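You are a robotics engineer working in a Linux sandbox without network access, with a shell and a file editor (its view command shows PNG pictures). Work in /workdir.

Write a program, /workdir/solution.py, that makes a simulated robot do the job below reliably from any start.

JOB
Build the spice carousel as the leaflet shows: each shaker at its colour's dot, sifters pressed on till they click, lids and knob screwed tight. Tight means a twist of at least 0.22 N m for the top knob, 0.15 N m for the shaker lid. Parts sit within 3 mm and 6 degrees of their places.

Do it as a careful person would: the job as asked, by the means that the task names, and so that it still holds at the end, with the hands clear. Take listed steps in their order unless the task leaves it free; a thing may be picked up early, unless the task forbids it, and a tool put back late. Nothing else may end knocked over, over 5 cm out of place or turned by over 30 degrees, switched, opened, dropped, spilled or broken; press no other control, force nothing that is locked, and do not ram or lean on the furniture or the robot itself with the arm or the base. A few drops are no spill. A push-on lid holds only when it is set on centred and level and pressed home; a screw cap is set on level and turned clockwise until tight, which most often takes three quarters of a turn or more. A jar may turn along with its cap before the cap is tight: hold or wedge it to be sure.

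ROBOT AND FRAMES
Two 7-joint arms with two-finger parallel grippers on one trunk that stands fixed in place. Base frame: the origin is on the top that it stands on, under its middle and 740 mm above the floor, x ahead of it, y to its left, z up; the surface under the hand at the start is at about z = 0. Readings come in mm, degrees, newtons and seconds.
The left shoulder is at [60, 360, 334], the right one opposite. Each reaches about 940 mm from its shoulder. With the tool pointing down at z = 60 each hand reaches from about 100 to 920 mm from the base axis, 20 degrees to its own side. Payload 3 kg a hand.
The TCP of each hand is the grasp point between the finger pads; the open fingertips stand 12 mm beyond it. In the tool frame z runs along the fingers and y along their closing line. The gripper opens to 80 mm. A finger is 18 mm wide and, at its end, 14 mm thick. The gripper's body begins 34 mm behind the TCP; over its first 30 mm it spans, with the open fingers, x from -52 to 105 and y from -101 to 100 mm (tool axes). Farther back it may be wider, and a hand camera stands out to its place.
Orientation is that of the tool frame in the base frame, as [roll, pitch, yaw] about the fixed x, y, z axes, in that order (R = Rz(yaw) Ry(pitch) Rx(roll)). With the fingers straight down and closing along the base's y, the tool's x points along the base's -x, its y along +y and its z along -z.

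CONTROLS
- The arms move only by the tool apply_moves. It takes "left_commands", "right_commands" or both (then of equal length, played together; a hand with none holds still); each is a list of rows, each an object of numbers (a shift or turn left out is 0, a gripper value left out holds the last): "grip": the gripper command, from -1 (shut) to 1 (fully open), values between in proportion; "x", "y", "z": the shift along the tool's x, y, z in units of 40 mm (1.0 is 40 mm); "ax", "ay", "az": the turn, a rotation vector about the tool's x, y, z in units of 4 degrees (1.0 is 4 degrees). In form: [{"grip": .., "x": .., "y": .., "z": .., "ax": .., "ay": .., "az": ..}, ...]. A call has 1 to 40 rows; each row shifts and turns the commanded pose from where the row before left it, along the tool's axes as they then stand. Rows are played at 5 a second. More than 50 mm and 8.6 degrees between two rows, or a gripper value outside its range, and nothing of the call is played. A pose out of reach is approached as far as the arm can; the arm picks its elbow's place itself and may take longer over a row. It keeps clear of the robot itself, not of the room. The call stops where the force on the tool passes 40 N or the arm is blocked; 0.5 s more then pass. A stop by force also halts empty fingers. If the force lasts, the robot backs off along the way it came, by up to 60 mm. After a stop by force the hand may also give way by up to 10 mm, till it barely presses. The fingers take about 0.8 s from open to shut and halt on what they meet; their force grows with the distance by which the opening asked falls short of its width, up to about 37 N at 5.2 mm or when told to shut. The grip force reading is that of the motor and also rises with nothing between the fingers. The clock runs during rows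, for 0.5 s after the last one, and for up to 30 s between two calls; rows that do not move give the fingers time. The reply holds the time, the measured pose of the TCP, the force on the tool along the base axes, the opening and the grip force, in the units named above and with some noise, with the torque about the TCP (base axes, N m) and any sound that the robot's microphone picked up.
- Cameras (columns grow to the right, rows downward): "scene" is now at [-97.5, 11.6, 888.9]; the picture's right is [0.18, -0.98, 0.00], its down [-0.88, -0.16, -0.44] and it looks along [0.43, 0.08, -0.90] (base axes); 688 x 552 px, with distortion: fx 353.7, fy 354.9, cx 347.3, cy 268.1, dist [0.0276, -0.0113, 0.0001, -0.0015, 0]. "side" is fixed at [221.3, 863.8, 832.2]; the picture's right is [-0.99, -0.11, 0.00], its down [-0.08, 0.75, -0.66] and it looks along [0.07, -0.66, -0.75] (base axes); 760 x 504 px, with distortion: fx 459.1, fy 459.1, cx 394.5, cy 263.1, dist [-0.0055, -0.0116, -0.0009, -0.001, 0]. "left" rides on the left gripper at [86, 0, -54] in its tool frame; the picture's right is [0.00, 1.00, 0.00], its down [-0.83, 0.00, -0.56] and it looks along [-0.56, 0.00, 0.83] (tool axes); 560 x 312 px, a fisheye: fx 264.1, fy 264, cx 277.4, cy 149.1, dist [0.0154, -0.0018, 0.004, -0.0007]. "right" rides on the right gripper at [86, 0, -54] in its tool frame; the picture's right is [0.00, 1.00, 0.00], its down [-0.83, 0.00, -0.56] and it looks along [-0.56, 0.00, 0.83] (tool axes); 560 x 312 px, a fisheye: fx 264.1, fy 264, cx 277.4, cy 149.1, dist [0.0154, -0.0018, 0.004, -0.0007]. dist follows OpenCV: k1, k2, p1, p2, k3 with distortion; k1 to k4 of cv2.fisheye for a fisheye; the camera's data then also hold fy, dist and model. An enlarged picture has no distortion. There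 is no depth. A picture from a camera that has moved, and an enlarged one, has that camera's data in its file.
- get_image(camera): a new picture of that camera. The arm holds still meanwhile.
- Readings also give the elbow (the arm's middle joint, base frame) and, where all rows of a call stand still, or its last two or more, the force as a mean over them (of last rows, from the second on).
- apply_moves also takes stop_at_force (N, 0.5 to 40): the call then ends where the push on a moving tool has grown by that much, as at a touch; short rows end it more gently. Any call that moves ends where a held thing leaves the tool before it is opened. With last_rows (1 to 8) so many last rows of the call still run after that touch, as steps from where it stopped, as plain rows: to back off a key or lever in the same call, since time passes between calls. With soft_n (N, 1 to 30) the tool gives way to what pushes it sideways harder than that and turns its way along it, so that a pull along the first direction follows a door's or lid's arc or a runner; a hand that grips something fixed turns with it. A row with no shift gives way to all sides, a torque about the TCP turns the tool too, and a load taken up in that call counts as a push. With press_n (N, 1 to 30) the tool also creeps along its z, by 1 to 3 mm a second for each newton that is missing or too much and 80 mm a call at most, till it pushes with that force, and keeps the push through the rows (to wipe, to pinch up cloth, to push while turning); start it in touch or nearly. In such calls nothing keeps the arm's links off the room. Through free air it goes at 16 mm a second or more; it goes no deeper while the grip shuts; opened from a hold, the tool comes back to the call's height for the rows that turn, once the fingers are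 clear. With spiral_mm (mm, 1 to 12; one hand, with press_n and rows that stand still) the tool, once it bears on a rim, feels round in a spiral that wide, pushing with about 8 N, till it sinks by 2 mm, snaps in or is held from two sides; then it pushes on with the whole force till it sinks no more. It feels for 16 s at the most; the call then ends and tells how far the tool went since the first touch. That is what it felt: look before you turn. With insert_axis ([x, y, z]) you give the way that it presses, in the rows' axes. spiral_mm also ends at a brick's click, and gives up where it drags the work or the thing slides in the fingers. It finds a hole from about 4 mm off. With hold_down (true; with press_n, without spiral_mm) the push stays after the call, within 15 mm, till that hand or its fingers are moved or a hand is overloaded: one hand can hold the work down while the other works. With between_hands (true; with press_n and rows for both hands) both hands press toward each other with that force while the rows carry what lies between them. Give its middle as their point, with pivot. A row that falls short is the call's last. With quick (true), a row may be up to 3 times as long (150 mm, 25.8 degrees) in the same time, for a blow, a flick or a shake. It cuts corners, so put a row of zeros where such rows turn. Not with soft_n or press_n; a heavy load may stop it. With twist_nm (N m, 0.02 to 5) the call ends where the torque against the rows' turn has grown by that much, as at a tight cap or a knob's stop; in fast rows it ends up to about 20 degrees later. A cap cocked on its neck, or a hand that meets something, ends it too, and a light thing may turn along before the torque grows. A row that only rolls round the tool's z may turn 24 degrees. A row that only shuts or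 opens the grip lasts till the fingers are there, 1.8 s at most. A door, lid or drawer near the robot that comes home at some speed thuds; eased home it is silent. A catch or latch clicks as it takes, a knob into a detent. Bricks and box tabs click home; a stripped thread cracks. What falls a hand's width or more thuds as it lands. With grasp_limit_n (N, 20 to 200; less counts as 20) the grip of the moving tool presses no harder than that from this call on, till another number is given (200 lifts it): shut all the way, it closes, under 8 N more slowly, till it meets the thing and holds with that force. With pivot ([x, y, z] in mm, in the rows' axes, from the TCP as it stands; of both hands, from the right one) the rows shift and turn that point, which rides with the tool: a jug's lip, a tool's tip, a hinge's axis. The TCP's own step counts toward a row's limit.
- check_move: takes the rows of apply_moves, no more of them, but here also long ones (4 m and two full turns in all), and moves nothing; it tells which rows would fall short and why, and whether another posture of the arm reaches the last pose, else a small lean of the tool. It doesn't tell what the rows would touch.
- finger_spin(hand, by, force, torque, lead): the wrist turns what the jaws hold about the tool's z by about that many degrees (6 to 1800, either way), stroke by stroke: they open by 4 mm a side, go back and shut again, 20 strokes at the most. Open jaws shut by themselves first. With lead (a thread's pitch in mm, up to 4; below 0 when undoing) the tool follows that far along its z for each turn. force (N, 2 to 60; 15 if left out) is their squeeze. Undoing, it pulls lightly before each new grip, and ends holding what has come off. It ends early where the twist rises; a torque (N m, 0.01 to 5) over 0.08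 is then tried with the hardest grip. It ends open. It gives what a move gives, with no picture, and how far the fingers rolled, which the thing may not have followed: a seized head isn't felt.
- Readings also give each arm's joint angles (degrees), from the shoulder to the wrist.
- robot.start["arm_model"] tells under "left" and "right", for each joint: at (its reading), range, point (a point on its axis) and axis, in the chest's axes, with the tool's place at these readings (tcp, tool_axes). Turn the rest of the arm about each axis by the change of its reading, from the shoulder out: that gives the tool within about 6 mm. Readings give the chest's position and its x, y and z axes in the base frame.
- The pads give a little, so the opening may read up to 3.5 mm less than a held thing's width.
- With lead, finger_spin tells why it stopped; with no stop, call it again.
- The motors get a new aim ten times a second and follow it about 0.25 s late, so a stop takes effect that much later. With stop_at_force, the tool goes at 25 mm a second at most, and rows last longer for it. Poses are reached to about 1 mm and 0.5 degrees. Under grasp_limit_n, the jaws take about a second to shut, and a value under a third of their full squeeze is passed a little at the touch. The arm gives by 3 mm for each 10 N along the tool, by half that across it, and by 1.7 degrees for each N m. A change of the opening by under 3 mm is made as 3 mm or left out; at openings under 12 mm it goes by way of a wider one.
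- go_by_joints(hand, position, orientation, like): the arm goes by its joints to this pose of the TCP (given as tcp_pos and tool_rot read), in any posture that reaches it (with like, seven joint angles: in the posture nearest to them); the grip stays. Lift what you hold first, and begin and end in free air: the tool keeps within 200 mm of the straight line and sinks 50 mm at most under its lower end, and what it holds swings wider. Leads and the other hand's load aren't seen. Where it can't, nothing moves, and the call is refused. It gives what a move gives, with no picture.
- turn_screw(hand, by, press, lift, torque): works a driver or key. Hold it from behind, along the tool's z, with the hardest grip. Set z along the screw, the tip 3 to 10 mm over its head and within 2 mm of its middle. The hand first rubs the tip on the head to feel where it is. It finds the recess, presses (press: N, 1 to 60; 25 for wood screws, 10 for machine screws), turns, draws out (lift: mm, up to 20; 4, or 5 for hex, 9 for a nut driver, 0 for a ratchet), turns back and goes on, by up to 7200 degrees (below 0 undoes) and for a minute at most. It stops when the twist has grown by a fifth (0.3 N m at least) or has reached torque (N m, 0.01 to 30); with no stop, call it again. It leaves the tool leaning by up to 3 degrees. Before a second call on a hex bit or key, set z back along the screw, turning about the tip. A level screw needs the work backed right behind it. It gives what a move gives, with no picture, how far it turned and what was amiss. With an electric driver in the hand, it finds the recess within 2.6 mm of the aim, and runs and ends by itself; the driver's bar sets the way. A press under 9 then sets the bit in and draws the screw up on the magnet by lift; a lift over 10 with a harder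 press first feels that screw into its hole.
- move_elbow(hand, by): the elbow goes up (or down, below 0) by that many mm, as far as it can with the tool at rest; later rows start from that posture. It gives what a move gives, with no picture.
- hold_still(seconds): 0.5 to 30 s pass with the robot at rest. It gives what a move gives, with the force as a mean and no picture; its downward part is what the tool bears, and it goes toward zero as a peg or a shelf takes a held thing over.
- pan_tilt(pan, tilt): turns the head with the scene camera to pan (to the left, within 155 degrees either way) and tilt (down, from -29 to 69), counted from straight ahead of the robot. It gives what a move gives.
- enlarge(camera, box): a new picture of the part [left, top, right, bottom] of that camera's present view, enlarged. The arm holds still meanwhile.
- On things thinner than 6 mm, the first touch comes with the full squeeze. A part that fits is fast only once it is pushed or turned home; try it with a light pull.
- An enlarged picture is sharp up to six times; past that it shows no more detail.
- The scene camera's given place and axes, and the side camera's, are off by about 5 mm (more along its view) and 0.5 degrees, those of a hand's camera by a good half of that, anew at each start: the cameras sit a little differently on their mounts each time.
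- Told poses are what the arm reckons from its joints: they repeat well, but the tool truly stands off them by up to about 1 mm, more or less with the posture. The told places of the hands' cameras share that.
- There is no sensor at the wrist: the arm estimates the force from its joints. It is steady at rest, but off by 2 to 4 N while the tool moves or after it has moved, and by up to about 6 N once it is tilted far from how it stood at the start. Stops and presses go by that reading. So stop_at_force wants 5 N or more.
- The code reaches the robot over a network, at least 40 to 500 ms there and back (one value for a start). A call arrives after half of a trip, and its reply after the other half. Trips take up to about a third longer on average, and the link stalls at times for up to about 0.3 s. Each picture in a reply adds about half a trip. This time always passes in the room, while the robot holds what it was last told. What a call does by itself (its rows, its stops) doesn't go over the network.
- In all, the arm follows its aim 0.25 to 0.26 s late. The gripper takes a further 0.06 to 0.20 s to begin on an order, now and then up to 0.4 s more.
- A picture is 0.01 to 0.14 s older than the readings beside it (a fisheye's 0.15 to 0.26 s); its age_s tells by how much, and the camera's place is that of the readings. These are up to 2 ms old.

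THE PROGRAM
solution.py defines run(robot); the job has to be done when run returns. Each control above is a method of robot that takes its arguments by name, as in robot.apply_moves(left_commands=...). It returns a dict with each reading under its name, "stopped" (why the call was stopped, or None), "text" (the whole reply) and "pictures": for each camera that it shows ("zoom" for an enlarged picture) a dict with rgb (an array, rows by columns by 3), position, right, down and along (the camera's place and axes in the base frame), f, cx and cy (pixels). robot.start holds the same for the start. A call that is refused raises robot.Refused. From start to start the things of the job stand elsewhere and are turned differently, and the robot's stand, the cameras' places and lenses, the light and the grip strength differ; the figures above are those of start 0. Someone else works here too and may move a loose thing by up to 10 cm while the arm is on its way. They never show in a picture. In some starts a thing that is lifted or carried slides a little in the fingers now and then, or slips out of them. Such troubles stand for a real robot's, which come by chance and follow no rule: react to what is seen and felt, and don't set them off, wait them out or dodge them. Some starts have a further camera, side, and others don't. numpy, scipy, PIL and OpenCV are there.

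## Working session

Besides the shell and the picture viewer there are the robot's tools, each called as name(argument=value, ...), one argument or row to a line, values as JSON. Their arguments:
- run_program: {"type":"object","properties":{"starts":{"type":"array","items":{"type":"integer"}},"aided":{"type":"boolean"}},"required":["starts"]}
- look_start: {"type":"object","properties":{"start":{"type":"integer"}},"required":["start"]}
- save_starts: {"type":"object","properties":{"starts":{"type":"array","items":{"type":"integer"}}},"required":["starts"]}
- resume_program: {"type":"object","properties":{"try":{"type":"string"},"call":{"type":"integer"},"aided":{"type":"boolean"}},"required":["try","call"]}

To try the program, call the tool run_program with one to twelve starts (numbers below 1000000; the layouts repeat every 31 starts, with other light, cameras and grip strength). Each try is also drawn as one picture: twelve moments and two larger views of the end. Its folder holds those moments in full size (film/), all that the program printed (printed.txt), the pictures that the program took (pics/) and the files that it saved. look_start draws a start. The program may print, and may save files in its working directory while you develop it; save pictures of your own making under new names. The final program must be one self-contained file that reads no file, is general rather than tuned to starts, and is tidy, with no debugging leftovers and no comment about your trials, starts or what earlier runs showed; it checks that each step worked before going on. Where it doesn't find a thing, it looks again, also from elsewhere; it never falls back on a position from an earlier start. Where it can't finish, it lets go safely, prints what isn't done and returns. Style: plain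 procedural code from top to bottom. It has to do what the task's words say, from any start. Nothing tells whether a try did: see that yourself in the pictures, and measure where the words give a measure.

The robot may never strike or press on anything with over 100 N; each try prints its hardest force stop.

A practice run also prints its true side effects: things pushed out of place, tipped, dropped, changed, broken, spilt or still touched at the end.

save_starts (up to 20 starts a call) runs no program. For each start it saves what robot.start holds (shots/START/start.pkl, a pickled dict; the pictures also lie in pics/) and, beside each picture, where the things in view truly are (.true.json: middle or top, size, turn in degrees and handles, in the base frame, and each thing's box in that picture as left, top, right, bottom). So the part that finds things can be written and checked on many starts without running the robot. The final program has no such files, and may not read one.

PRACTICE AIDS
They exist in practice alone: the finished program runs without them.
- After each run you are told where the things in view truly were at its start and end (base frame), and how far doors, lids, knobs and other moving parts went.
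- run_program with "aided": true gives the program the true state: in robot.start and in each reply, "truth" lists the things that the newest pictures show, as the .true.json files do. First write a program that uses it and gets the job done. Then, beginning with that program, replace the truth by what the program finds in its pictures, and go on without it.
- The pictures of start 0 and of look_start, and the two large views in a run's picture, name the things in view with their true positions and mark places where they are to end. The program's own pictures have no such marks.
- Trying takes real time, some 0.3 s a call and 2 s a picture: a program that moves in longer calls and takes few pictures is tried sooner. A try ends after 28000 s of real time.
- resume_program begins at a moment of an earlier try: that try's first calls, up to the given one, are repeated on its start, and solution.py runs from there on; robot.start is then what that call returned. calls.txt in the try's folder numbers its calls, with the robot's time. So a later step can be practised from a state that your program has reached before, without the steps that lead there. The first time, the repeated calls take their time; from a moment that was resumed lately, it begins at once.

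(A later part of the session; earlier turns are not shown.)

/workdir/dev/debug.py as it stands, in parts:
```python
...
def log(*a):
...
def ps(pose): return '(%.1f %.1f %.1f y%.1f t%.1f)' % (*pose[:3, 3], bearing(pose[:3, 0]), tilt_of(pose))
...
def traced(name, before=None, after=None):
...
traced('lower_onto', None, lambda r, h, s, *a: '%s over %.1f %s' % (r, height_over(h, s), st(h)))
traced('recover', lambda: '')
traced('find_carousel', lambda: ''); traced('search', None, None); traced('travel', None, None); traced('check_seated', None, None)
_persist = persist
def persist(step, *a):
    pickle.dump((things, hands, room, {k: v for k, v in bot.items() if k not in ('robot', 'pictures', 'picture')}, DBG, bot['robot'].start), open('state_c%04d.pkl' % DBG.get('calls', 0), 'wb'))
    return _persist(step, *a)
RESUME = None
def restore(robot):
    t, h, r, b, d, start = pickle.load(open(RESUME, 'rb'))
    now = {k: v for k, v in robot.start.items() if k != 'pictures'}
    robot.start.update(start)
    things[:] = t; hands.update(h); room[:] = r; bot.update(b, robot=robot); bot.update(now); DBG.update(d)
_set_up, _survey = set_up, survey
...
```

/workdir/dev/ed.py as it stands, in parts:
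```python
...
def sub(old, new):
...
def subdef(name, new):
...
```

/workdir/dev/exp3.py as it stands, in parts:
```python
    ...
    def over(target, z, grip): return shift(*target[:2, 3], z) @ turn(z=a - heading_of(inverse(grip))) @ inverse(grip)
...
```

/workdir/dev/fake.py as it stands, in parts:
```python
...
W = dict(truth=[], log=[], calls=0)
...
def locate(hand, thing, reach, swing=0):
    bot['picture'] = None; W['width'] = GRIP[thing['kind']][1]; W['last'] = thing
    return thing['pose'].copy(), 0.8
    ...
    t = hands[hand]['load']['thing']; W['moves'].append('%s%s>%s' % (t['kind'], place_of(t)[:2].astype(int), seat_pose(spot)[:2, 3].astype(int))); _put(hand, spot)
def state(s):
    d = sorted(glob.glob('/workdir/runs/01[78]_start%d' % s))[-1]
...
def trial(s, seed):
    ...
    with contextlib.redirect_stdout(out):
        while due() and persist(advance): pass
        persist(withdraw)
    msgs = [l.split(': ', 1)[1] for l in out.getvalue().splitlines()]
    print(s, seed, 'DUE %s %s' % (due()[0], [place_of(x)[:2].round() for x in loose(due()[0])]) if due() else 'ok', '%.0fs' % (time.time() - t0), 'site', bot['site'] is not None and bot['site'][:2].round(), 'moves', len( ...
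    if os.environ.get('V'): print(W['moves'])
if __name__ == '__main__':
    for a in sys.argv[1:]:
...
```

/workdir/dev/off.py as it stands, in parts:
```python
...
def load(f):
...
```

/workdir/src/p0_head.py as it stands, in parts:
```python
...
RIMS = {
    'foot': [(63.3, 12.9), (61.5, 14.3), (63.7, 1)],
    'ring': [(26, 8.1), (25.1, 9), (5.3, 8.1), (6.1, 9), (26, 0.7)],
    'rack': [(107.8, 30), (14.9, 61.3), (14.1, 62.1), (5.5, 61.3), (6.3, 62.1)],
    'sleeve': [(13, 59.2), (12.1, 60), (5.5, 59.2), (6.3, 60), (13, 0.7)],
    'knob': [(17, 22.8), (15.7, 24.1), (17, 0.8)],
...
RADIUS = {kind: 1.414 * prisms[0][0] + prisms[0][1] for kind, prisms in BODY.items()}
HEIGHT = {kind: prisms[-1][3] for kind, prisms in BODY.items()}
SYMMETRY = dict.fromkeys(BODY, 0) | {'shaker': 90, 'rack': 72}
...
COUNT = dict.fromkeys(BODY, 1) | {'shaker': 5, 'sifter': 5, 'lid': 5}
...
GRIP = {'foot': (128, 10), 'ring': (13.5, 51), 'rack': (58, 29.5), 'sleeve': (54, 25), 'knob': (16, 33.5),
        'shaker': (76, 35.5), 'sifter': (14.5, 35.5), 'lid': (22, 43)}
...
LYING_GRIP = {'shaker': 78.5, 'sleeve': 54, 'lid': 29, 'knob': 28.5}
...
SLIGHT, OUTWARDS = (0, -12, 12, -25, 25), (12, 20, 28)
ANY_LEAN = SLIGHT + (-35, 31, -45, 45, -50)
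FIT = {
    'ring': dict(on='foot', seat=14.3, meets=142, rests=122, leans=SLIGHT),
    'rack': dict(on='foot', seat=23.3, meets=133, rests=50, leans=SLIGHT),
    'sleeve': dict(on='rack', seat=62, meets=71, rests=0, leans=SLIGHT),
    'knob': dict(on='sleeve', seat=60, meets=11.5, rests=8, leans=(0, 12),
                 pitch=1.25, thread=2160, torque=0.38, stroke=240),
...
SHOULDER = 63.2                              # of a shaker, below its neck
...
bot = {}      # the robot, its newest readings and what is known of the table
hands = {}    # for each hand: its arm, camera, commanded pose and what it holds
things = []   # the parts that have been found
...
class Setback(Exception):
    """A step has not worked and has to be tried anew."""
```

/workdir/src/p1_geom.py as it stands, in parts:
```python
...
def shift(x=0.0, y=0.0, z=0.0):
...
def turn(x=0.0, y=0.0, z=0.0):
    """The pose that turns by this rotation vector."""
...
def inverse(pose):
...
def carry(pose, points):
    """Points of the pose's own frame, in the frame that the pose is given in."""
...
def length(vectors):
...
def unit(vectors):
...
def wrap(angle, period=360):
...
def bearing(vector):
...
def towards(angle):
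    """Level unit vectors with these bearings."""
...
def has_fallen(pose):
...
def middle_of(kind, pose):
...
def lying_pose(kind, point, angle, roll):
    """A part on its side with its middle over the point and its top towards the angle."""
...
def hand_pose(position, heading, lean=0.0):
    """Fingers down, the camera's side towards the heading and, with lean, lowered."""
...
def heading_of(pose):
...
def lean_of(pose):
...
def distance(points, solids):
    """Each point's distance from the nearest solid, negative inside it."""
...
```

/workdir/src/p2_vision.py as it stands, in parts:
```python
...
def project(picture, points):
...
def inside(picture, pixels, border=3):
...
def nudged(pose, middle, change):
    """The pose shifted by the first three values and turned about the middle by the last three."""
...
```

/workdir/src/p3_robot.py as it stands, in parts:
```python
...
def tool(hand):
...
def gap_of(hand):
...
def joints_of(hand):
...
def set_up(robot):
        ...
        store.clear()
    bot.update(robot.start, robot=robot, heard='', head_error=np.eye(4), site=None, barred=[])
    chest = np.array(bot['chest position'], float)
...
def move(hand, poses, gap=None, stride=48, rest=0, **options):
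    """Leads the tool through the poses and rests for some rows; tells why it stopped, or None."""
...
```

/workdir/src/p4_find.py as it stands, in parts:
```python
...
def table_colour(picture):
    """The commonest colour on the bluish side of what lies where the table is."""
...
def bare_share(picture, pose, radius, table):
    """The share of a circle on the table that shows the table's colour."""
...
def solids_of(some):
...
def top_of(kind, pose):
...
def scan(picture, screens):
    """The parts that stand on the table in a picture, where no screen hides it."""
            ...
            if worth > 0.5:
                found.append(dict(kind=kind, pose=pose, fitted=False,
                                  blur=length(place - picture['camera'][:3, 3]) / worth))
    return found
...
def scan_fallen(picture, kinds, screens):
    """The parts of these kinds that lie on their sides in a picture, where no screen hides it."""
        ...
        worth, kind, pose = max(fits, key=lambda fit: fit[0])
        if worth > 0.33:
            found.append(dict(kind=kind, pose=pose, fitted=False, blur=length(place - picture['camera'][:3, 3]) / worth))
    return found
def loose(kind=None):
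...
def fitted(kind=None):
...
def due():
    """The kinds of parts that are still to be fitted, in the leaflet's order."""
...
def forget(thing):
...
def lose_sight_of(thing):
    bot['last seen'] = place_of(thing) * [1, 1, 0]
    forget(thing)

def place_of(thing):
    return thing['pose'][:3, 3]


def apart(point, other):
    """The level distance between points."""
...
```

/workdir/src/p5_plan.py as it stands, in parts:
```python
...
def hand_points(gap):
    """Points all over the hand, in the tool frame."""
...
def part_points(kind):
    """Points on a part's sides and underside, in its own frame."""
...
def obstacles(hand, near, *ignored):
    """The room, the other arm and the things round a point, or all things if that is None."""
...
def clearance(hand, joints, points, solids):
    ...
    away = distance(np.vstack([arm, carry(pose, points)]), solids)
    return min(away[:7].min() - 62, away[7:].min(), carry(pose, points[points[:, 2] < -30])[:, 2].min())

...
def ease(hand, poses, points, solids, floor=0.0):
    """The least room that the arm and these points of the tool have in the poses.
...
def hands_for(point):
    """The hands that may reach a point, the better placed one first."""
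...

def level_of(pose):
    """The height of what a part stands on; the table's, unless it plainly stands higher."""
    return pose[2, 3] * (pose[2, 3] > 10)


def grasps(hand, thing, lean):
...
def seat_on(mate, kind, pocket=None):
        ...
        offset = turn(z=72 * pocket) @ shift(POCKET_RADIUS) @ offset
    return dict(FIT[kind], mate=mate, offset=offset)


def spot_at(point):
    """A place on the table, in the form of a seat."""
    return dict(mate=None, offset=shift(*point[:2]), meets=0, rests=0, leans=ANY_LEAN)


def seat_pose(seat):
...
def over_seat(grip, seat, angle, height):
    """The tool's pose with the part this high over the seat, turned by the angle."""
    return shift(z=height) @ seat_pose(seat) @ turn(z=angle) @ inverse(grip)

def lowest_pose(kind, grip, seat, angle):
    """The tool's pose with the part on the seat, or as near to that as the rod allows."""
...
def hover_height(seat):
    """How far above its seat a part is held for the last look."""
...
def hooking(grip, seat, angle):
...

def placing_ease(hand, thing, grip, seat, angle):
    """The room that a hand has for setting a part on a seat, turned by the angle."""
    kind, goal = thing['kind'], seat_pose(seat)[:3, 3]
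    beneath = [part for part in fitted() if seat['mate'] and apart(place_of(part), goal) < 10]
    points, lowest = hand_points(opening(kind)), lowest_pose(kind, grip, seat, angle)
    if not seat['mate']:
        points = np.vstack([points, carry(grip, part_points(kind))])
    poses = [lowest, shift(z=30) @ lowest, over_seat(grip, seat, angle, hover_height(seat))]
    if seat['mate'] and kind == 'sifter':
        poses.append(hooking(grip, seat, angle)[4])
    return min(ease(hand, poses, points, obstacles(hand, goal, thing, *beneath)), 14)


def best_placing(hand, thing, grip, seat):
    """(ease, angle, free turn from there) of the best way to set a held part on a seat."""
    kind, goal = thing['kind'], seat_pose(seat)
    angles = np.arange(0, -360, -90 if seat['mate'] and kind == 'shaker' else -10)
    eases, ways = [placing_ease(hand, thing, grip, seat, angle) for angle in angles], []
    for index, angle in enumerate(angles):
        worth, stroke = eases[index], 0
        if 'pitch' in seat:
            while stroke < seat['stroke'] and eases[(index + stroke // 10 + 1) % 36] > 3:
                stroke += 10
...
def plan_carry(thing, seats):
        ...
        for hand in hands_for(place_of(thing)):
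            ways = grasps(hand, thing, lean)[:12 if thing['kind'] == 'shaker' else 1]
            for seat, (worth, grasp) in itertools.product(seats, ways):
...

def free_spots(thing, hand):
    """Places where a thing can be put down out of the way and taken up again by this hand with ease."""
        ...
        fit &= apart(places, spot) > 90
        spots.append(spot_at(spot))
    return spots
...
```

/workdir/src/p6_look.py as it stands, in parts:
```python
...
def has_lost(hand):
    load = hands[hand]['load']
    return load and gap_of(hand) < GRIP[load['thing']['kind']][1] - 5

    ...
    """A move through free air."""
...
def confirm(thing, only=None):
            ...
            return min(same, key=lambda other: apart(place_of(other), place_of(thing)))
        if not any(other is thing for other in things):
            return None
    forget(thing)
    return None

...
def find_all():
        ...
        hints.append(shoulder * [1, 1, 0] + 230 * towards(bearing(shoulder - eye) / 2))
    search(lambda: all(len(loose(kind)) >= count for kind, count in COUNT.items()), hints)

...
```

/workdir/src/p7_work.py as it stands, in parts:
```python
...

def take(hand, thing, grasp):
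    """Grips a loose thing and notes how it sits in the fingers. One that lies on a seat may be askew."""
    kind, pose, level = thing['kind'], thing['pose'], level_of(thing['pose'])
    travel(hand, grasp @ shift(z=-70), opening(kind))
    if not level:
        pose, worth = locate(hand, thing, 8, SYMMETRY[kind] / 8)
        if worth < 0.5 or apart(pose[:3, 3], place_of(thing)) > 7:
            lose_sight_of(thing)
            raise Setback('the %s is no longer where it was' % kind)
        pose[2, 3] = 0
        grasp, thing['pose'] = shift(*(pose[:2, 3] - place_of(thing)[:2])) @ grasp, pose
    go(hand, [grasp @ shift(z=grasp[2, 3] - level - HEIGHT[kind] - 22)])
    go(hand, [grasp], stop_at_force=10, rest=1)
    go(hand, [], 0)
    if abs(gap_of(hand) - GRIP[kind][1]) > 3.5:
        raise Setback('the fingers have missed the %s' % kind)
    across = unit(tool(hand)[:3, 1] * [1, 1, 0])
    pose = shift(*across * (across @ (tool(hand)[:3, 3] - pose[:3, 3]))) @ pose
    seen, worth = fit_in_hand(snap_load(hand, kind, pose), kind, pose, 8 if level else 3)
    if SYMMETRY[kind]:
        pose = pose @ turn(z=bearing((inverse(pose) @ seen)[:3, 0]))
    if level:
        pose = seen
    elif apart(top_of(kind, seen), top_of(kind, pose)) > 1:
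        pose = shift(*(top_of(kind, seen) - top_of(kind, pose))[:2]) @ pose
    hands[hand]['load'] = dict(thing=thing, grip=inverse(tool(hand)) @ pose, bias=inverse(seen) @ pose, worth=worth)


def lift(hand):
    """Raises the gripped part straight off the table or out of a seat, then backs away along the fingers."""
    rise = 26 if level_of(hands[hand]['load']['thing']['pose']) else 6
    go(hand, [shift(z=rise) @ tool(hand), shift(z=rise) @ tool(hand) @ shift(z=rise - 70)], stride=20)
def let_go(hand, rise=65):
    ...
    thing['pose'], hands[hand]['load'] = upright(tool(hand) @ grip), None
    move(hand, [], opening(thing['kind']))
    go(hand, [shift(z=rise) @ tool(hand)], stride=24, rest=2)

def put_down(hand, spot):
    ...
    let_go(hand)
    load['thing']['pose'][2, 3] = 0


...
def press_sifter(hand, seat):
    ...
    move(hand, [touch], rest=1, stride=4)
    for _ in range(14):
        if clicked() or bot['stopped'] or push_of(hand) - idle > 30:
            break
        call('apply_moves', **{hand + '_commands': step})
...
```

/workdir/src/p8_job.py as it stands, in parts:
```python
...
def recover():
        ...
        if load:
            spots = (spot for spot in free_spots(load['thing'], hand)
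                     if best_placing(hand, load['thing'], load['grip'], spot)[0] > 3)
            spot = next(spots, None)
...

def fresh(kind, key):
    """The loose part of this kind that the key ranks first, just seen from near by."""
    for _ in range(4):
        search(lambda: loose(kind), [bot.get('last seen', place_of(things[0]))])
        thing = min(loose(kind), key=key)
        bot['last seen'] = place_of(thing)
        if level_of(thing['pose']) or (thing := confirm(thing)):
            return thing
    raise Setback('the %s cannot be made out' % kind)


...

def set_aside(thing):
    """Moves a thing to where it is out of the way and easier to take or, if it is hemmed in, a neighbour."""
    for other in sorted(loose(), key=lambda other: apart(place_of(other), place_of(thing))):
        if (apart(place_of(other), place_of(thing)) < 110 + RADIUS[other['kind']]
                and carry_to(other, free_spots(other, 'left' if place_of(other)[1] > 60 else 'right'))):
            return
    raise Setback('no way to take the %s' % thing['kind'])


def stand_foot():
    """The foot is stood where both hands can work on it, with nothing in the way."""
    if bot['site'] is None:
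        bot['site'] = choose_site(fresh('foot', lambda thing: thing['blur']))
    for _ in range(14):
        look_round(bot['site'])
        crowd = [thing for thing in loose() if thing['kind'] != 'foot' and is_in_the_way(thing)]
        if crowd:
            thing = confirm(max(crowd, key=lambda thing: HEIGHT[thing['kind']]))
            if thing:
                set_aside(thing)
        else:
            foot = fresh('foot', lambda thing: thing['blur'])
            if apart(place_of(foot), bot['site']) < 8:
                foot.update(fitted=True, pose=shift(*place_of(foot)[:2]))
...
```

```bash
cd /workdir && cat > /tmp/e3.py <<'EOF'
exec(open('/workdir/dev/ed.py').read())
sub("        if worth > 0.33:", "        if worth > 0.35:")
subdef('place_of', '''
def place_of(thing):
    """Where a thing stands or, if it has fallen over, where its middle lies."""
    return middle_of(thing['kind'], thing['pose']) if has_fallen(thing['pose']) else thing['pose'][:3, 3]
''')
subdef('take_in', '''
def missing(known):
    """The kinds of which the known things hold too few."""
    return [kind for kind in COUNT if sum(thing['kind'] == kind for thing in known) < COUNT[kind]]


def fallen():
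    return [thing for thing in loose() if has_fallen(thing['pose'])]


def note_found(new):
    """Puts a thing in the list, in the stead of those that it overlaps unless they were seen better."""
    (x, y, _), limits = place_of(new), bot['table']
    rivals = [old for old in loose()
              if apart(place_of(old), place_of(new)) < 0.75 * (RADIUS[old['kind']] + RADIUS[new['kind']])]
    if (x < limits['back'] and limits['right'] < y < limits['left']
            and all(new['blur'] < 1.5 * old['blur'] for old in rivals)):
        for old in rivals:
            forget(old)
        things.append(dict(new, fitted=False, seen=bot['time_s']))


def take_in(picture):
    """Brings the list of loose things up to date with a picture."""
    table = table_colour(picture)
    for old in loose():
        radius, height = RIMS[old['kind']][0]
        if (inside(picture, project(picture, top_of(old['kind'], old['pose'])), 12)
                and bare_share(picture, old['pose'] @ shift(z=height), 0.6 * radius, table) > 0.75):
            lose_sight_of(old)
    for new in scan(picture, room + picture['hand'] + solids_of(fitted())):
        note_found(new)
    standing = [thing for thing in things if not has_fallen(thing['pose'])]
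    kinds = [kind for kind in missing(standing) if kind in LYING_GRIP and bot['site'] is not None]
    for new in scan_fallen(picture, kinds, room + picture['hand'] + solids_of(standing)):
        note_found(new)
''')
sub('''                found.append(dict(kind=kind, pose=pose, fitted=False,
                                  blur=length(place - picture['camera'][:3, 3]) / worth))''',
    '''                found.append(dict(kind=kind, pose=pose, blur=length(place - picture['camera'][:3, 3]) / worth))''')
sub('''            found.append(dict(kind=kind, pose=pose, fitted=False, blur=''', '''            found.append(dict(kind=kind, pose=pose, blur=''')
sub("search(lambda: all(len(loose(kind)) >= count for kind, count in COUNT.items()), hints)", "search(lambda: not missing(things), hints)")

# planning
sub("    return min(away[:7].min() - 62, away[7:].min(), carry(pose, points[points[:, 2] < -30])[:, 2].min())",
    "    return min(min(away[:7].min(), arm[:, 2].min()) - 62, away[7:].min(),\n               carry(pose, points[points[:, 2] < -30])[:, 2].min())")
subdef('opening', '''
def width_in(kind, grip):
    """How wide a part is between the fingers: as wide as it is high, if they hold it by its ends."""
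    return HEIGHT[kind] if abs(grip[1, 2]) > 0.7 else GRIP[kind][1]


def opening(kind, grip=np.eye(4)):
    return width_in(kind, grip) + 13
''')
subdef('level_of', '''
def level_of(pose):
    """The height of what a part rests on; the table's, unless it plainly stands higher."""
    return pose[2, 3] * (pose[2, 3] > 10 and not has_fallen(pose))
''')
subdef('grasps', '''
def standing_holds(kind, pose, lean):
    """Tool poses round a part: the fingertips' lowest corner stays above the table and short of its middle."""
    slant = np.radians(abs(lean))
    below, ahead = 12 * np.cos(slant) + 9.5 * np.sin(slant), 12 * np.sin(slant) - 9.5 * np.cos(slant)
    height = level_of(pose) + max(GRIP[kind][0], below + 1.3 + SHOULDER * (kind == 'shaker'))
    short = np.sign(lean) * max(ahead + 2, 0)
    return [hand_pose([*pose[:2, 3], height] + short * towards(heading), heading, lean)
            for heading in bearing(pose[:3, 0]) + np.arange(0, 360, 10)]


def lying_holds(kind, pose, lean):
    """Tool poses for a part on its side: across it near its top, leaning away from its body, or by its ends."""
    axis, holds = pose[:3, 2], []
    for quarter, roll in itertools.product(range(4), (0, -20, 20)):
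        point = carry(pose, [0, 0, HEIGHT[kind] / 2 if quarter % 2 else LYING_GRIP[kind]])
        hold = nudged(hand_pose(point, bearing(axis) + 90 * quarter, lean), point, np.r_[0, 0, 0, roll * axis])
        gap = opening(kind, inverse(hold) @ pose)
        rise = max(1.3 - carry(hold, hand_points(gap))[:, 2].min(), 0)
        if gap <= 80 and rise < 6 and hold[:3, 2] @ axis < 0.05:
            holds.append(shift(z=rise) @ hold)
    return holds


def grasps(hand, thing, lean):
    """(ease, tool pose) for taking a thing with this lean, the best first."""
    kind, solids, ways = thing['kind'], obstacles(hand, place_of(thing), thing), []
    swing = bearing(place_of(thing) - hands[hand]['shoulder'])
    for pose in (lying_holds if has_fallen(thing['pose']) else standing_holds)(kind, thing['pose'], lean):
        grip = inverse(pose) @ thing['pose']
        points = hand_points(opening(kind, grip))
        worth = ease(hand, [pose], points, solids)
        if worth > 0:
            loaded, out = np.vstack([points, carry(grip, part_points(kind))]), pose @ shift(z=-70)
            worth = min(worth, ease(hand, [pose @ shift(z=-30), out, shift(z=50) @ out], loaded, solids))
        if worth > 0:
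            ways.append((min(worth, 14) - abs(wrap(heading_of(pose) - swing - 180)) / 300 - abs(pose[2, 1]), pose))
    return sorted(ways, key=lambda way: -way[0])
''')
sub("    return dict(FIT[kind], mate=mate, offset=offset)", "    return dict(FIT[kind], mate=mate, offset=offset, attitude=np.eye(4))")
subdef('spot_at', '''
def spot_at(point, attitude=np.eye(4)):
    """A place on the table, in the form of a seat."""
    return dict(mate=None, offset=shift(*point[:2]), attitude=attitude, meets=0, rests=0, leans=ANY_LEAN)


def attitudes(thing):
    """How a thing may be put down: upright or else, if it has fallen over, as it lies."""
    return [np.eye(4)] + [shift(*-place_of(thing)[:2]) @ thing['pose']] * int(has_fallen(thing['pose']))
''')
sub("@ turn(z=angle) @ inverse(grip)", "@ turn(z=angle) @ seat['attitude'] @ inverse(grip)")
sub("    points, lowest = hand_points(opening(kind)), lowest_pose", "    points, lowest = hand_points(opening(kind, grip)), lowest_pose")
sub("""            ways = grasps(hand, thing, lean)[:12 if thing['kind'] == 'shaker' else 1]""",
    """            ways = grasps(hand, thing, lean)[:12 if thing['kind'] == 'shaker' or has_fallen(thing['pose']) else 1]""")
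sub("def free_spots(thing, hand):", "def free_spots(thing, hand, attitude):")
sub("        spots.append(spot_at(spot))", "        spots.append(spot_at(spot, attitude))")
sub("    return load and gap_of(hand) < GRIP[load['thing']['kind']][1] - 5", "    return load and gap_of(hand) < width_in(load['thing']['kind'], load['grip']) - 5")

# handling
subdef('take', '''
def take(hand, thing, grasp):
    """Grips a loose thing and notes how it sits in the fingers. One that is not plainly upright may be askew."""
    kind, pose, level = thing['kind'], thing['pose'], level_of(thing['pose'])
    grip, askew = inverse(grasp) @ pose, level or has_fallen(pose)
    travel(hand, grasp @ shift(z=-70), opening(kind, grip))
    if not level:
        pose, worth = locate(hand, thing, 8, SYMMETRY[kind] / 8)
        if worth < (0.4 if askew else 0.5) or apart(pose[:3, 3], thing['pose'][:3, 3]) > 7:
            lose_sight_of(thing)
            raise Setback('the %s is no longer where it was' % kind)
        pose[2, 3] *= askew
        way = top_of(kind, pose) - top_of(kind, thing['pose'])
        grasp, thing['pose'] = shift(*way[:2]) @ grasp, pose
    top = 2 * place_of(thing)[2] if has_fallen(pose) else level + HEIGHT[kind]
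    go(hand, [grasp @ shift(z=grasp[2, 3] - top - 22)])
    go(hand, [grasp], stop_at_force=10, rest=1)
    go(hand, [], 0)
    if abs(gap_of(hand) - width_in(kind, grip)) > 3.5:
        raise Setback('the fingers have missed the %s' % kind)
    across = unit(tool(hand)[:3, 1] * [1, 1, 0])
    pose = shift(*across * (inverse(tool(hand)) @ pose - grip)[1, 3] * -1) @ pose
    seen, worth = fit_in_hand(snap_load(hand, kind, pose), kind, pose, 8 if level else 3)
    if SYMMETRY[kind]:
        pose = pose @ turn(z=bearing((inverse(pose) @ seen)[:3, 0]))
    if askew:
        pose = seen
    elif apart(top_of(kind, seen), top_of(kind, pose)) > 1:
        pose = shift(*(top_of(kind, seen) - top_of(kind, pose))[:2]) @ pose
    hands[hand]['load'] = dict(thing=thing, grip=inverse(tool(hand)) @ pose, bias=inverse(seen) @ pose, worth=worth)
''')
sub("    pose = shift(*across * (inverse(tool(hand)) @ pose - grip)[1, 3] * -1) @ pose",
    "    pose = shift(*across * (across @ (tool(hand) @ grip - pose)[:3, 3])) @ pose")
sub("    move(hand, [], opening(thing['kind']))\n", "    move(hand, [], opening(thing['kind'], grip))\n")
sub("    load['thing']['pose'][2, 3] = 0\n", "    load['thing']['pose'] = seat_pose(spot) @ turn(z=angle) @ spot['attitude']\n")
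sub('''            spots = (spot for spot in free_spots(load['thing'], hand)
                     if best_placing''', '''            spots = (spot for attitude in attitudes(load['thing']) for spot in free_spots(load['thing'], hand, attitude)
                     if best_placing''')
subdef('set_aside', '''
def set_aside(thing):
    """Moves a thing to where it is out of the way and easier to take or, if it is hemmed in, a neighbour."""
    for other in sorted(loose(), key=lambda other: apart(place_of(other), place_of(thing))):
        hand = 'left' if place_of(other)[1] > 60 else 'right'
        if (apart(place_of(other), place_of(thing)) < 110 + RADIUS[other['kind']]
                and any(carry_to(other, free_spots(other, hand, attitude)) for attitude in attitudes(other))):
            return
    raise Setback('no way to take the %s' % thing['kind'])


def gather():
    """Finds the parts that have gone astray, and stands up those that have fallen over."""
    for _ in range(8):
        search(lambda: not missing(things), [bot['last seen']])
        if not fallen():
            return
        thing = confirm(fallen()[0])
        if thing and has_fallen(thing['pose']):
            set_aside(thing)
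            confirm(thing)
    raise Setback('a part that has fallen over cannot be stood up')
''')
subdef('fresh', '''
def fresh(kind, key):
    """The loose part of this kind that the key ranks first, upright and just seen from near by."""
    for _ in range(4):
        gather()
        thing = min(loose(kind), key=key)
        if level_of(thing['pose']) or (thing := confirm(thing)) and not has_fallen(thing['pose']):
            return thing
    raise Setback('the %s cannot be made out' % kind)
''')
sub('''        if not any(other is thing for other in things):
            return None
    forget(thing)
''', '''        if not any(other is thing for other in things):
            return None
    lose_sight_of(thing)
''')
sub('''    for _ in range(14):
        look_round(bot['site'])''', '''    for _ in range(14):
        gather()
        look_round(bot['site'])''')
sub("head_error=np.eye(4), site=None, barred=[])", "head_error=np.eye(4), site=None, barred=[], last_seen=np.zeros(3))")
EOF
python3 /tmp/e3.py; sed -i "s/bot\['last seen'\]/bot['last_seen']/g" src/p*.py; grep -n "last.seen" src/*.py; cat dev/build.py
```

```text
src/p3_robot.py:30:    bot.update(robot.start, robot=robot, heard='', head_error=np.eye(4), site=None, barred=[], last_seen=np.zeros(3))
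src/p4_find.py:205:    bot['last_seen'] = place_of(thing) * [1, 1, 0]
src/p8_job.py:75:        search(lambda: not missing(things), [bot['last_seen']])
#!/usr/bin/env python3
"""build.py [extra files...]: concatenates src/p*.py (+ extras) into solution.py"""
import glob, sys
parts = sorted(glob.glob('/workdir/src/p*.py')) + sys.argv[1:]
text = ''.join(open(f).read() for f in parts).rstrip('\n') + '\n'
compile(text, 'solution.py', 'exec')
open('/workdir/solution.py', 'w').write(text)
print(len(text.splitlines()), 'lines')
```

```bash
cd /workdir && cat > /tmp/e4.py <<'EOF'
exec(open('/workdir/dev/ed.py').read())
sub("    pose = shift(*across * (across @ (tool(hand) @ grip - pose)[:3, 3])) @ pose",
    "    pose = shift(*across * (across @ (tool(hand) - pose @ inverse(grip))[:3, 3])) @ pose")
s=open('/workdir/dev/debug.py').read()
s=s.replace("bot.update(b, robot=robot); bot.update(now)","bot.update(b, robot=robot); bot.setdefault('last_seen', bot.get('last seen', np.zeros(3))); bot.update(now)")
s=s.replace("traced('recover', lambda: '')","traced('recover', lambda: '')\ntraced('scan_fallen', None, None); traced('set_aside', lambda t: '%s %s' % (t['kind'], ps(t['pose'])))\n_sf = scan_fallen\ndef scan_fallen(p, kinds, s):\n    r = _sf(p, kinds, s)\n    if kinds: log('scan_fallen', kinds, [(t['kind'], place_of(t).round(), round(bearing(t['pose'][:3, 2])), round(t['blur'])) for t in r])\n    return r\n_lose = lose_sight_of\ndef lose_sight_of(t): log('lose_sight_of', t['kind'], place_of(t)); _lose(t)")
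open('/workdir/dev/debug.py','w').write(s)
s=open('/workdir/dev/fake.py').read()
s=s.replace("bot['picture'] = None; W['width'] = GRIP[thing['kind']][1]; W['last'] = thing","bot['picture'] = None; W['last'] = thing")
s=s.replace("def state(s):","""_take = take
def take(hand, thing, grasp):
    W['width'] = width_in(thing['kind'], inverse(grasp) @ thing['pose'])
    if has_fallen(thing['pose']): W['moves'].append('LYING %s %s lean %.0f roll %.0f w %.0f' % (thing['kind'], hand, lean_of(grasp), np.degrees(np.arcsin(grasp[2, 1])), W['width']))
    _take(hand, thing, grasp)
_let = let_go
def let_go(hand, *a):
    if abs(lean_of(tool(hand))) > 35: W['moves'].append('DOWN lean %.0f J %s' % (lean_of(tool(hand)), joints_of(hand).round()))
    _let(hand, *a)
def topple(rng, kind):
    x = [t for t in loose(kind)][0]
    others = solids_of(t for t in things if t is not x) + room
    for k in range(500):
        pose = lying_pose(kind, place_of(x) + rng.normal(0, 45, 3), rng.uniform(0, 360), rng.choice([0, 45]) * (kind == 'shaker'))
        if distance(carry(pose, part_points(kind)), others).min() > 2: x['pose'] = pose; return
def state(s):""")
s=s.replace("""        while due() and persist(advance): pass
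""","""        F = os.environ.get('F')
        while due() and persist(advance):
            if F and due() and due()[0] == {'sleeve': 'sleeve', 'knob': 'knob'}.get(F, 'shaker') and len(fitted('shaker')) in ((0,) if F in ('sleeve', 'knob') else (3,)):
                W['moves'] = []; topple(rng, F)
                ok = persist(gather); print('x: fallen %s %s' % (ok, [place_of(t).round() for t in fallen()])); break
""")
s=s.replace("'DUE %s %s' % (due()[0], [place_of(x)[:2].round() for x in loose(due()[0])]) if due() else 'ok'","'' if os.environ.get('F') else 'DUE %s %s' % (due()[0], [place_of(x)[:2].round() for x in loose(due()[0])]) if due() else 'ok'")
open('/workdir/dev/fake.py','w').write(s)
EOF
python3 /tmp/e4.py; (F=shaker V=1 OMP_NUM_THREADS=1 timeout 550 python3 dev/fake.py 0:1 1:2 2:3 3:4 5:5 6:6 7:7 8:8 > /tmp/f1.txt 2>&1 &  F=sleeve V=1 OMP_NUM_THREADS=1 timeout 550 python3 dev/fake.py 0:1 1:2 2:3 3:4 5:5 6:6 7:7 8:8 > /tmp/f2.txt 2>&1; wait); cut -c1-420 /tmp/f1.txt /tmp/f2.txt
```

```text
/workdir/src/p6_look.py:82: UserWarning: Gimbal lock detected. Setting third angle to zero since it is not possible to uniquely determine all angles.
  cross_to(hand, goal, gap)
/workdir/src/p6_look.py:43: UserWarning: Gimbal lock detected. Setting third angle to zero since it is not possible to uniquely determine all angles.
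  call('go_by_joints', hand=hand, position=pose[:3, 3].tolist(), orientation=angles.tolist(), like=joints.tolist())
/workdir/src/p3_robot.py:127: UserWarning: Gimbal lock detected. Setting third angle to zero since it is not possible to uniquely determine all angles.
  if call('apply_moves', **{hand + '_commands': rows[first:first + 40]}, **options)['stopped']:
0 1  61s site [380. 100.] moves 3 strokes [240] {'fallen True []': 1} []
['LYING shaker right lean -0 roll 0 w 36', 'shaker[ 504 -364]>[ 480 -320]', 'DOWN lean -90 J [ 23.  54.   0.  97. -35. 115. -17.]']
1 2  63s site [340. 200.] moves 3 strokes [240] {'fallen True []': 1} []
['LYING shaker right lean -0 roll 0 w 36', 'shaker[ 576 -155]>[ 600 -200]', 'DOWN lean -90 J [ 38.  55.   0.  95. -70. 101. -28.]']
2 3  77s site [260.  80.] moves 5 strokes [240] {'fallen True []': 1} []
['LYING shaker right lean -0 roll 0 w 36', 'shaker[ 596 -100]>[560 -60]', 'LYING shaker right lean -0 roll 0 w 36', 'shaker[560 -59]>[600 -20]', 'DOWN lean -90 J [ 16.  48.   0. 110. 109.  82.  21.]']
3 4  25s site [360. 180.] moves 3 strokes [240] {'fallen True []': 1} []
['LYING shaker right lean -0 roll 0 w 36', 'shaker[ 478 -289]>[ 540 -260]', 'DOWN lean -90 J [ -6.  62.   0.  80.  41. 120.  24.]']
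5 5  43s site [320. 160.] moves 4 strokes [240] {'fallen True []': 1} []
['shaker[ 342 -287]>[ 540 -300]', 'LYING shaker right lean -0 roll 0 w 36', 'shaker[ 408 -234]>[ 440 -180]', 'DOWN lean -90 J [ 51.  45.   0. 117. -56. 101. -15.]']
6 6  33s site [340. 160.] moves 3 strokes [240] {'fallen True []': 1} []
['LYING shaker right lean -0 roll 20 w 36', 'shaker[ 490 -209]>[ 460 -160]', 'DOWN lean -90 J [ -1.  40.   0. 129.  79.  92.  11.]']
7 7  54s site [360. 160.] moves 3 strokes [240] {'fallen True []': 1} []
['LYING shaker left lean -0 roll 0 w 36', 'shaker[ 374 -117]>[420 -80]', 'DOWN lean -90 J [ 72.  49.   0. 108. -83.  93. -23.]']
8 8  62s site [ 460. -100.] moves 5 strokes [240] {'fallen True []': 1} []
['LYING shaker left lean -0 roll 0 w 36', 'shaker[ 626 -158]>[ 640 -220]', 'LYING shaker right lean -25 roll 20 w 36', 'shaker[ 640 -220]>[ 600 -260]', 'DOWN lean 65 J [   1.   27.    0.  135.  128.   53. -164.]']
0 1  133s site [380. 100.] moves 5 strokes [] {'fallen True []': 1} []
```

```bash
cd /workdir && cat > /tmp/e5.py <<'EOF'
exec(open('/workdir/dev/ed.py').read())
sub("ANY_LEAN = SLIGHT + (-35, 31, -45, 45, -50)\n", "ANY_LEAN, RIGHTING = SLIGHT + (-35, 31, -45, 45, -50), (25, 31, -45, -50, 12, -35)\n")
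subdef('attitudes', '')
subdef('spot_at', '''
def spot_at(point):
    """A place on the table, in the form of a seat."""
    return dict(mate=None, offset=shift(*point[:2]), attitude=np.eye(4), meets=0, rests=0, leans=ANY_LEAN)
''')
sub('''def free_spots(thing, hand, attitude):
    """Places where a thing can be put down out of the way and taken up again by this hand with ease."""''',
'''def free_spots(thing, hand):
    """Places where a thing can be put down out of the way and taken up again by this hand with ease.

    They come as a list for standing it there and, if it has fallen over, a second for laying it there.
    """''')
sub('''        spots.append(spot_at(spot, attitude))
    return spots
''', '''        spots.append(spot_at(spot))
    if not has_fallen(thing['pose']):
        return [spots]
    lying = shift(*-place_of(thing)[:2]) @ thing['pose']
    return [[dict(spot, leans=RIGHTING) for spot in spots], [dict(spot, attitude=lying) for spot in spots]]
''')
sub('''            spots = (spot for attitude in attitudes(load['thing']) for spot in free_spots(load['thing'], hand, attitude)
''', '''            spots = (spot for spot in itertools.chain(*free_spots(load['thing'], hand))
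''')
sub("any(carry_to(other, free_spots(other, hand, attitude)) for attitude in attitudes(other))", "any(carry_to(other, spots) for spots in free_spots(other, hand))")
sub('''    if not seat['mate']:
        points = np.vstack''', '''    if carry(lowest, points)[:, 2].min() < 0:
        return 0
    if not seat['mate']:
        points = np.vstack''')
EOF
python3 /tmp/e5.py; (F=shaker V=1 OMP_NUM_THREADS=1 timeout 570 python3 dev/fake.py 0:1 1:2 2:3 3:4 5:5 6:6 7:7 8:8 > /tmp/f1.txt 2>&1 &  F=sleeve V=1 OMP_NUM_THREADS=1 timeout 570 python3 dev/fake.py 0:1 1:2 2:3 3:4 5:5 6:6 7:7 8:8 > /tmp/f2.txt 2>&1; wait); cut -c1-420 /tmp/f1.txt /tmp/f2.txt
```

```text
0 1  54s site [380. 100.] moves 3 strokes [240] {'fallen True []': 1} []
['LYING shaker right lean 25 roll -20 w 36', 'shaker[ 504 -364]>[ 480 -320]', 'DOWN lean -65 J [  19.   16.    0.  157. -134.   60.   -6.]']
1 2  54s site [340. 200.] moves 3 strokes [240] {'fallen True []': 1} []
['LYING shaker right lean 25 roll -20 w 36', 'shaker[ 576 -155]>[ 600 -200]', 'DOWN lean -65 J [  29.   31.    0.  128. -105.   57.  -23.]']
2 3  57s site [260.  80.] moves 11 strokes [240] {'fallen True []': 1} []
['LYING shaker right lean -0 roll 0 w 36', 'shaker[ 596 -100]>[560 -60]', 'LYING shaker right lean -0 roll 0 w 36', 'shaker[560 -59]>[ 580 -120]', 'LYING shaker right lean -0 roll 0 w 36', 'shaker[ 580 -120]>[580 -60]', 'LYING shaker right lean -0 roll 0 w 36', 'shaker[580 -59]>[520 -60]', 'LYING shaker right lean 12 roll 0 w 36', 'shaker[520 -59]>[580 -60]', 'DOWN lean -78 J [  39.   34.    0.  130. -143.   65.  -10
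3 4  26s site [360. 180.] moves 3 strokes [240] {'fallen True []': 1} []
['LYING shaker right lean 12 roll -20 w 36', 'shaker[ 478 -289]>[ 540 -260]', 'DOWN lean -78 J [  24.   26.    0.  150. -145.   75.   -2.]']
5 5  46s site [320. 160.] moves 5 strokes [240] {'no clear way for the left hand': 1, 'fallen True []': 1} []
['shaker[ 342 -287]>[ 540 -300]', 'LYING shaker left lean 25 roll 0 w 36', 'shaker[ 408 -234]>[ 440 -180]', 'shaker[ 408 -234]>[ 440 -180]', 'DOWN lean -65 J [ 70.  54.   0.  84. -63.  81. -41.]']
6 6  32s site [340. 160.] moves 3 strokes [240] {'fallen True []': 1} []
['LYING shaker left lean 12 roll 20 w 36', 'shaker[ 490 -209]>[ 460 -160]', 'DOWN lean -78 J [  62.   40.    0.  118. -132.   62.  -17.]']
7 7  54s site [360. 160.] moves 3 strokes [240] {'fallen True []': 1} []
['LYING shaker left lean -45 roll 0 w 36', 'shaker[ 374 -117]>[420 -80]', 'DOWN lean 45 J [  47.   27.    0.  127.  102.   32. -142.]']
8 8  39s site [ 460. -100.] moves 9 strokes [240] {'fallen True []': 1} []
['LYING shaker left lean -0 roll 0 w 36', 'shaker[ 626 -158]>[ 640 -220]', 'LYING shaker right lean -0 roll 0 w 36', 'shaker[ 640 -220]>[ 600 -260]', 'LYING shaker right lean -0 roll 0 w 36', 'shaker[ 600 -260]>[ 640 -300]', 'LYING shaker right lean 12 roll 0 w 36', 'shaker[ 640 -300]>[ 600 -260]', 'DOWN lean -78 J [  0.  30.   0. 139. 144.  69.   7.]']
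0 1  48s site [380. 100.] moves 5 strokes [] {'fallen True []': 1} []
['LYING sleeve left lean 20 roll 0 w 60', 'sleeve[474 270]>[480 340]', 'LYING sleeve left lean 12 roll 0 w 25', 'sleeve[480 340]>[480 400]', 'DOWN lean -78 J [-28.  30.   0. 153. 123.  79.  -2.]']
1 2  148s site [340. 200.] moves 191 strokes [] {'a part that has fallen over cannot be stood up': 12, 'fallen False [array([460.,  40.,  13.])]': 1} []
```

```bash
cd /workdir && cat > /tmp/t5.py <<'EOF'
import os,sys
os.environ['F']=sys.argv[1]
src=open('/workdir/dev/fake.py').read().replace("if __name__ == '__main__':","if 0:")
exec(src)
_pc=plan_carry; N=[0]
def plan_carry(thing,seats):
    r=_pc(thing,seats)
    if has_fallen(thing['pose']) and seats and seats[0]['leans']==RIGHTING:
        print('plan',place_of(thing).round(),'top',round(bearing(thing['pose'][:3,2])),bool(r),file=sys.stderr)
        if not r:
            for lean in RIGHTING:
                for h in hands_for(place_of(thing)):
                    g=[x for x in grasps(h,thing,lean) if width_in(thing['kind'],inverse(x[1])@thing['pose'])==GRIP[thing['kind']][1]]
                    print('  ',lean,h,[(round(w),[round(best_placing(h,thing,inverse(p)@thing['pose'],s)[0]) for s in seats]) for w,p in g[:1]],file=sys.stderr)
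            print('  near',[(t['kind'],(place_of(t)-place_of(thing))[:2].round().tolist()) for t in things if apart(place_of(t),place_of(thing))<170+RADIUS[t['kind']]],'room %.0f'%distance(place_of(thing)+[0,0,50],room),file=sys.stderr)
            N[0]+=1
            if N[0]>2: os._exit(0)
    return r
s,seed=map(int,sys.argv[2].split(':')); trial(s,seed)
EOF
(OMP_NUM_THREADS=1 timeout 400 python3 /tmp/t5.py sleeve 1:2 > /tmp/f1.txt 2>&1 & OMP_NUM_THREADS=1 timeout 400 python3 /tmp/t5.py shaker 2:3 >/tmp/f2.txt 2>&1; wait); cut -c1-260 /tmp/f1.txt /tmp/f2.txt | grep -v "\[\]$"
```

```text
plan [485. 114.  13.] top 159 False
  near [('rack', [-145.0, 86.0]), ('foot', [-145.0, 86.0]), ('shaker', [-41.0, -57.0]), ('shaker', [-57.0, -151.0]), ('ring', [-145.0, 86.0]), ('lid', [-151.0, -108.0]), ('sleeve', [0.0, 0.0])] room 64
plan [485. 114.  13.] top 159 False
  near [('rack', [-145.0, 86.0]), ('foot', [-145.0, 86.0]), ('shaker', [35.0, -174.0]), ('shaker', [-57.0, -151.0]), ('ring', [-145.0, 86.0]), ('lid', [-151.0, -108.0]), ('sleeve', [0.0, 0.0])] room 64
plan [460.  40.  13.] top 129 False
  near [('rack', [-120.0, 160.0]), ('foot', [-120.0, 160.0]), ('shaker', [60.0, -100.0]), ('shaker', [-32.0, -77.0]), ('lid', [-100.0, -160.0]), ('lid', [-126.0, -33.0]), ('sleeve', [0.0, 0.0])] room 97
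plan [ 597. -100.   28.] top 7 False
  near [('shaker', [0.0, 0.0]), ('shaker', [-76.0, -170.0])] room 118
plan [560. -60.  28.] top 7 False
  near [('shaker', [0.0, 0.0]), ('lid', [-154.0, 40.0])] room 135
plan [ 580. -120.   28.] top 7 False
  near [('shaker', [0.0, 0.0]), ('shaker', [-59.0, -150.0])] room 135
```

```bash
cd /workdir && cat > /tmp/e6.py <<'EOF'
exec(open('/workdir/dev/ed.py').read())
subdef('placing_ease', '''
def placing_ease(hand, thing, grip, seat, angle):
    """The room that a hand has for setting a part on a seat, turned by the angle.

    For a part that is laid down, the room for then standing it up counts too.
    """
    kind, goal = thing['kind'], seat_pose(seat)[:3, 3]
    beneath = [part for part in fitted() if seat['mate'] and apart(place_of(part), goal) < 10]
    points, lowest = hand_points(opening(kind, grip)), lowest_pose(kind, grip, seat, angle)
    solids, worth = obstacles(hand, goal, thing, *beneath), 14
    if carry(lowest, points)[:, 2].min() < 0:
        return 0
    if has_fallen(lowest @ grip):
        hold = lying_holds(kind, lowest @ grip, RIGHTING[0])[0]
        worth = min(worth, ease(hand, [hold, hold @ shift(z=-70)], hand_points(opening(kind)), solids))
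    if not seat['mate']:
        points = np.vstack([points, carry(grip, part_points(kind))])
    poses = [lowest, shift(z=30) @ lowest, over_seat(grip, seat, angle, hover_height(seat))]
    if seat['mate'] and kind == 'sifter':
        poses.append(hooking(grip, seat, angle)[4])
    return min(ease(hand, poses, points, solids), worth)
''')
EOF
python3 /tmp/e6.py; (F=shaker V=1 OMP_NUM_THREADS=1 timeout 570 python3 dev/fake.py 2:3 8:8 0:11 1:12 2:13 3:14 5:15 6:16 7:17 8:18 > /tmp/f1.txt 2>&1 &  F=sleeve V=1 OMP_NUM_THREADS=1 timeout 570 python3 dev/fake.py 1:2 2:3 3:4 5:5 6:6 7:7 8:8 0:9 > /tmp/f2.txt 2>&1; wait); cut -c1-420 /tmp/f1.txt /tmp/f2.txt
```

```text
2 3  63s site [260.  80.] moves 5 strokes [240] {'fallen True []': 1} []
['LYING shaker right lean -0 roll 0 w 36', 'shaker[ 596 -100]>[560 -60]', 'LYING shaker right lean 25 roll 0 w 36', 'shaker[560 -60]>[ 580 -120]', 'DOWN lean -65 J [  30.   28.    0.  133. -149.   48.  -11.]']
8 8  37s site [ 460. -100.] moves 5 strokes [240] {'fallen True []': 1} []
['LYING shaker left lean -0 roll 0 w 36', 'shaker[ 626 -158]>[300 160]', 'LYING shaker right lean 25 roll 0 w 36', 'shaker[300 160]>[420 100]', 'DOWN lean -65 J [  56.   28.    0.  131. -153.   46.  -10.]']
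0 11  38s site [400. 180.] moves 4 strokes [240] {'no clear way for the left hand': 1, 'fallen True []': 1} []
['LYING shaker left lean 25 roll -20 w 36', 'shaker[ 289 -331]>[ 560 -240]', 'shaker[ 289 -331]>[ 240 -220]', 'DOWN lean -65 J [ 68.  31.   0. 126. 145.  45.  14.]']
1 12  60s site [340. 180.] moves 3 strokes [240] {'fallen True []': 1} []
['LYING shaker right lean 12 roll 20 w 36', 'shaker[ 445 -111]>[400 -60]', 'DOWN lean -78 J [ 17.  36.   0. 127.  70.  84.  17.]']
2 13  145s site [280. 120.] moves 5 strokes [240] {'fallen True []': 1} []
['LYING shaker left lean 0 roll 20 w 36', 'shaker[616 -28]>[ 440 -180]', 'LYING shaker right lean 25 roll 20 w 36', 'shaker[ 439 -179]>[420 -60]', 'DOWN lean -65 J [ 32.  49.   0.  91.  16. 104.  11.]']
3 14  39s site [300. 140.] moves 3 strokes [240] {'fallen True []': 1} []
['LYING shaker right lean 25 roll 0 w 36', 'shaker[ 505 -402]>[ 560 -400]', 'DOWN lean -65 J [   9.   24.    0.  140. -113.   58.  -16.]']
5 15  58s site [320. 160.] moves 3 strokes [240] {'fallen True []': 1} ['LIMIT right [ 379. -187.  184.] -6']
['LYING shaker right lean 25 roll 20 w 36', 'shaker[ 442 -209]>[ 520 -260]', 'DOWN lean -65 J [ 32.  29.   0. 132. -75.  69. -21.]']
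6 16  84s site [320. 140.] moves 10 strokes [240] {'no clear way for the left hand': 2, 'no way to take the shaker': 5, 'fallen True []': 1} []
1 2  62s site [340. 200.] moves 6 strokes [] {'fallen True []': 1} []
['shaker[444  57]>[520 -60]', 'LYING sleeve left lean -0 roll 0 w 25', 'sleeve[485 114]>[ 180 -100]', 'LYING sleeve left lean 25 roll 0 w 25', 'sleeve[ 180 -100]>[340 -60]', 'DOWN lean -65 J [  72.   31.    0.  134. -100.   61.  -17.]']
2 3  61s site [260.  80.] moves 6 strokes [] {'fallen True []': 1} []
['knob[419 292]>[420 600]', 'LYING sleeve right lean -20 roll 0 w 60', 'sleeve[344 277]>[ 280 -180]', 'LYING sleeve right lean 25 roll 0 w 25', 'sleeve[ 280 -179]>[ 440 -300]', 'DOWN lean -65 J [  29.   21.    0.  158. -121.   64.   -1.]']
3 4  27s site [360. 180.] moves 0 strokes [] {'no way to take the sleeve': 12, 'fallen False [array([483., 318.,  13.])]': 1} []
[]
5 5  273s site [320. 160.] moves 96 strokes [] {'a part that has fallen over cannot be stood up': 12, 'fallen False [array([148., -35.,  13.])]': 1} []
['sifter[162  38]>[ 560 -160]', 'sifter[228  30]>[160  40]', 'sifter[160  40]>[240   0]', 'sifter[240   0]>[180  40]', 'sifter[180  40]>[240   0]', 'sifter[240   0]>[180  40]', 'sifter[180  40]>[240   0]', 'sifter[240   0]>[180  40]', 'sifter[180  40]>[240   0]', 'sifter[240   0]>[180  40]', 'sifter[180  40]>[240   0]', 'sifter[240   0]>[180  40]', 'sifter[180  40]>[240   0]', 'sifter[240   0]>[180  40]', 'sifter[180
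6 6  26s site [340. 160.] moves 5 strokes [] {'fallen True []': 1} []
['LYING sleeve left lean -20 roll 0 w 60', 'sleeve[341 355]>[460 440]', 'LYING sleeve left lean 25 roll 0 w 25', 'sleeve[460 440]>[520 500]', 'DOWN lean -65 J [-24.  24.   0. 149. 155.  58.   3.]']
7 7  51s site [360. 160.] moves 5 strokes [] {'fallen True []': 1} []
['LYING sleeve left lean 20 roll 0 w 60', 'sleeve[482 376]>[460 440]', 'LYING sleeve left lean 25 roll 0 w 25', 'sleeve[459 439]>[500 500]', 'DOWN lean -65 J [-25.  23.   0. 152. 153.  60.   3.]']
8 8  23s site [ 460. -100.] moves 3 strokes [] {'fallen True []': 1} []
```

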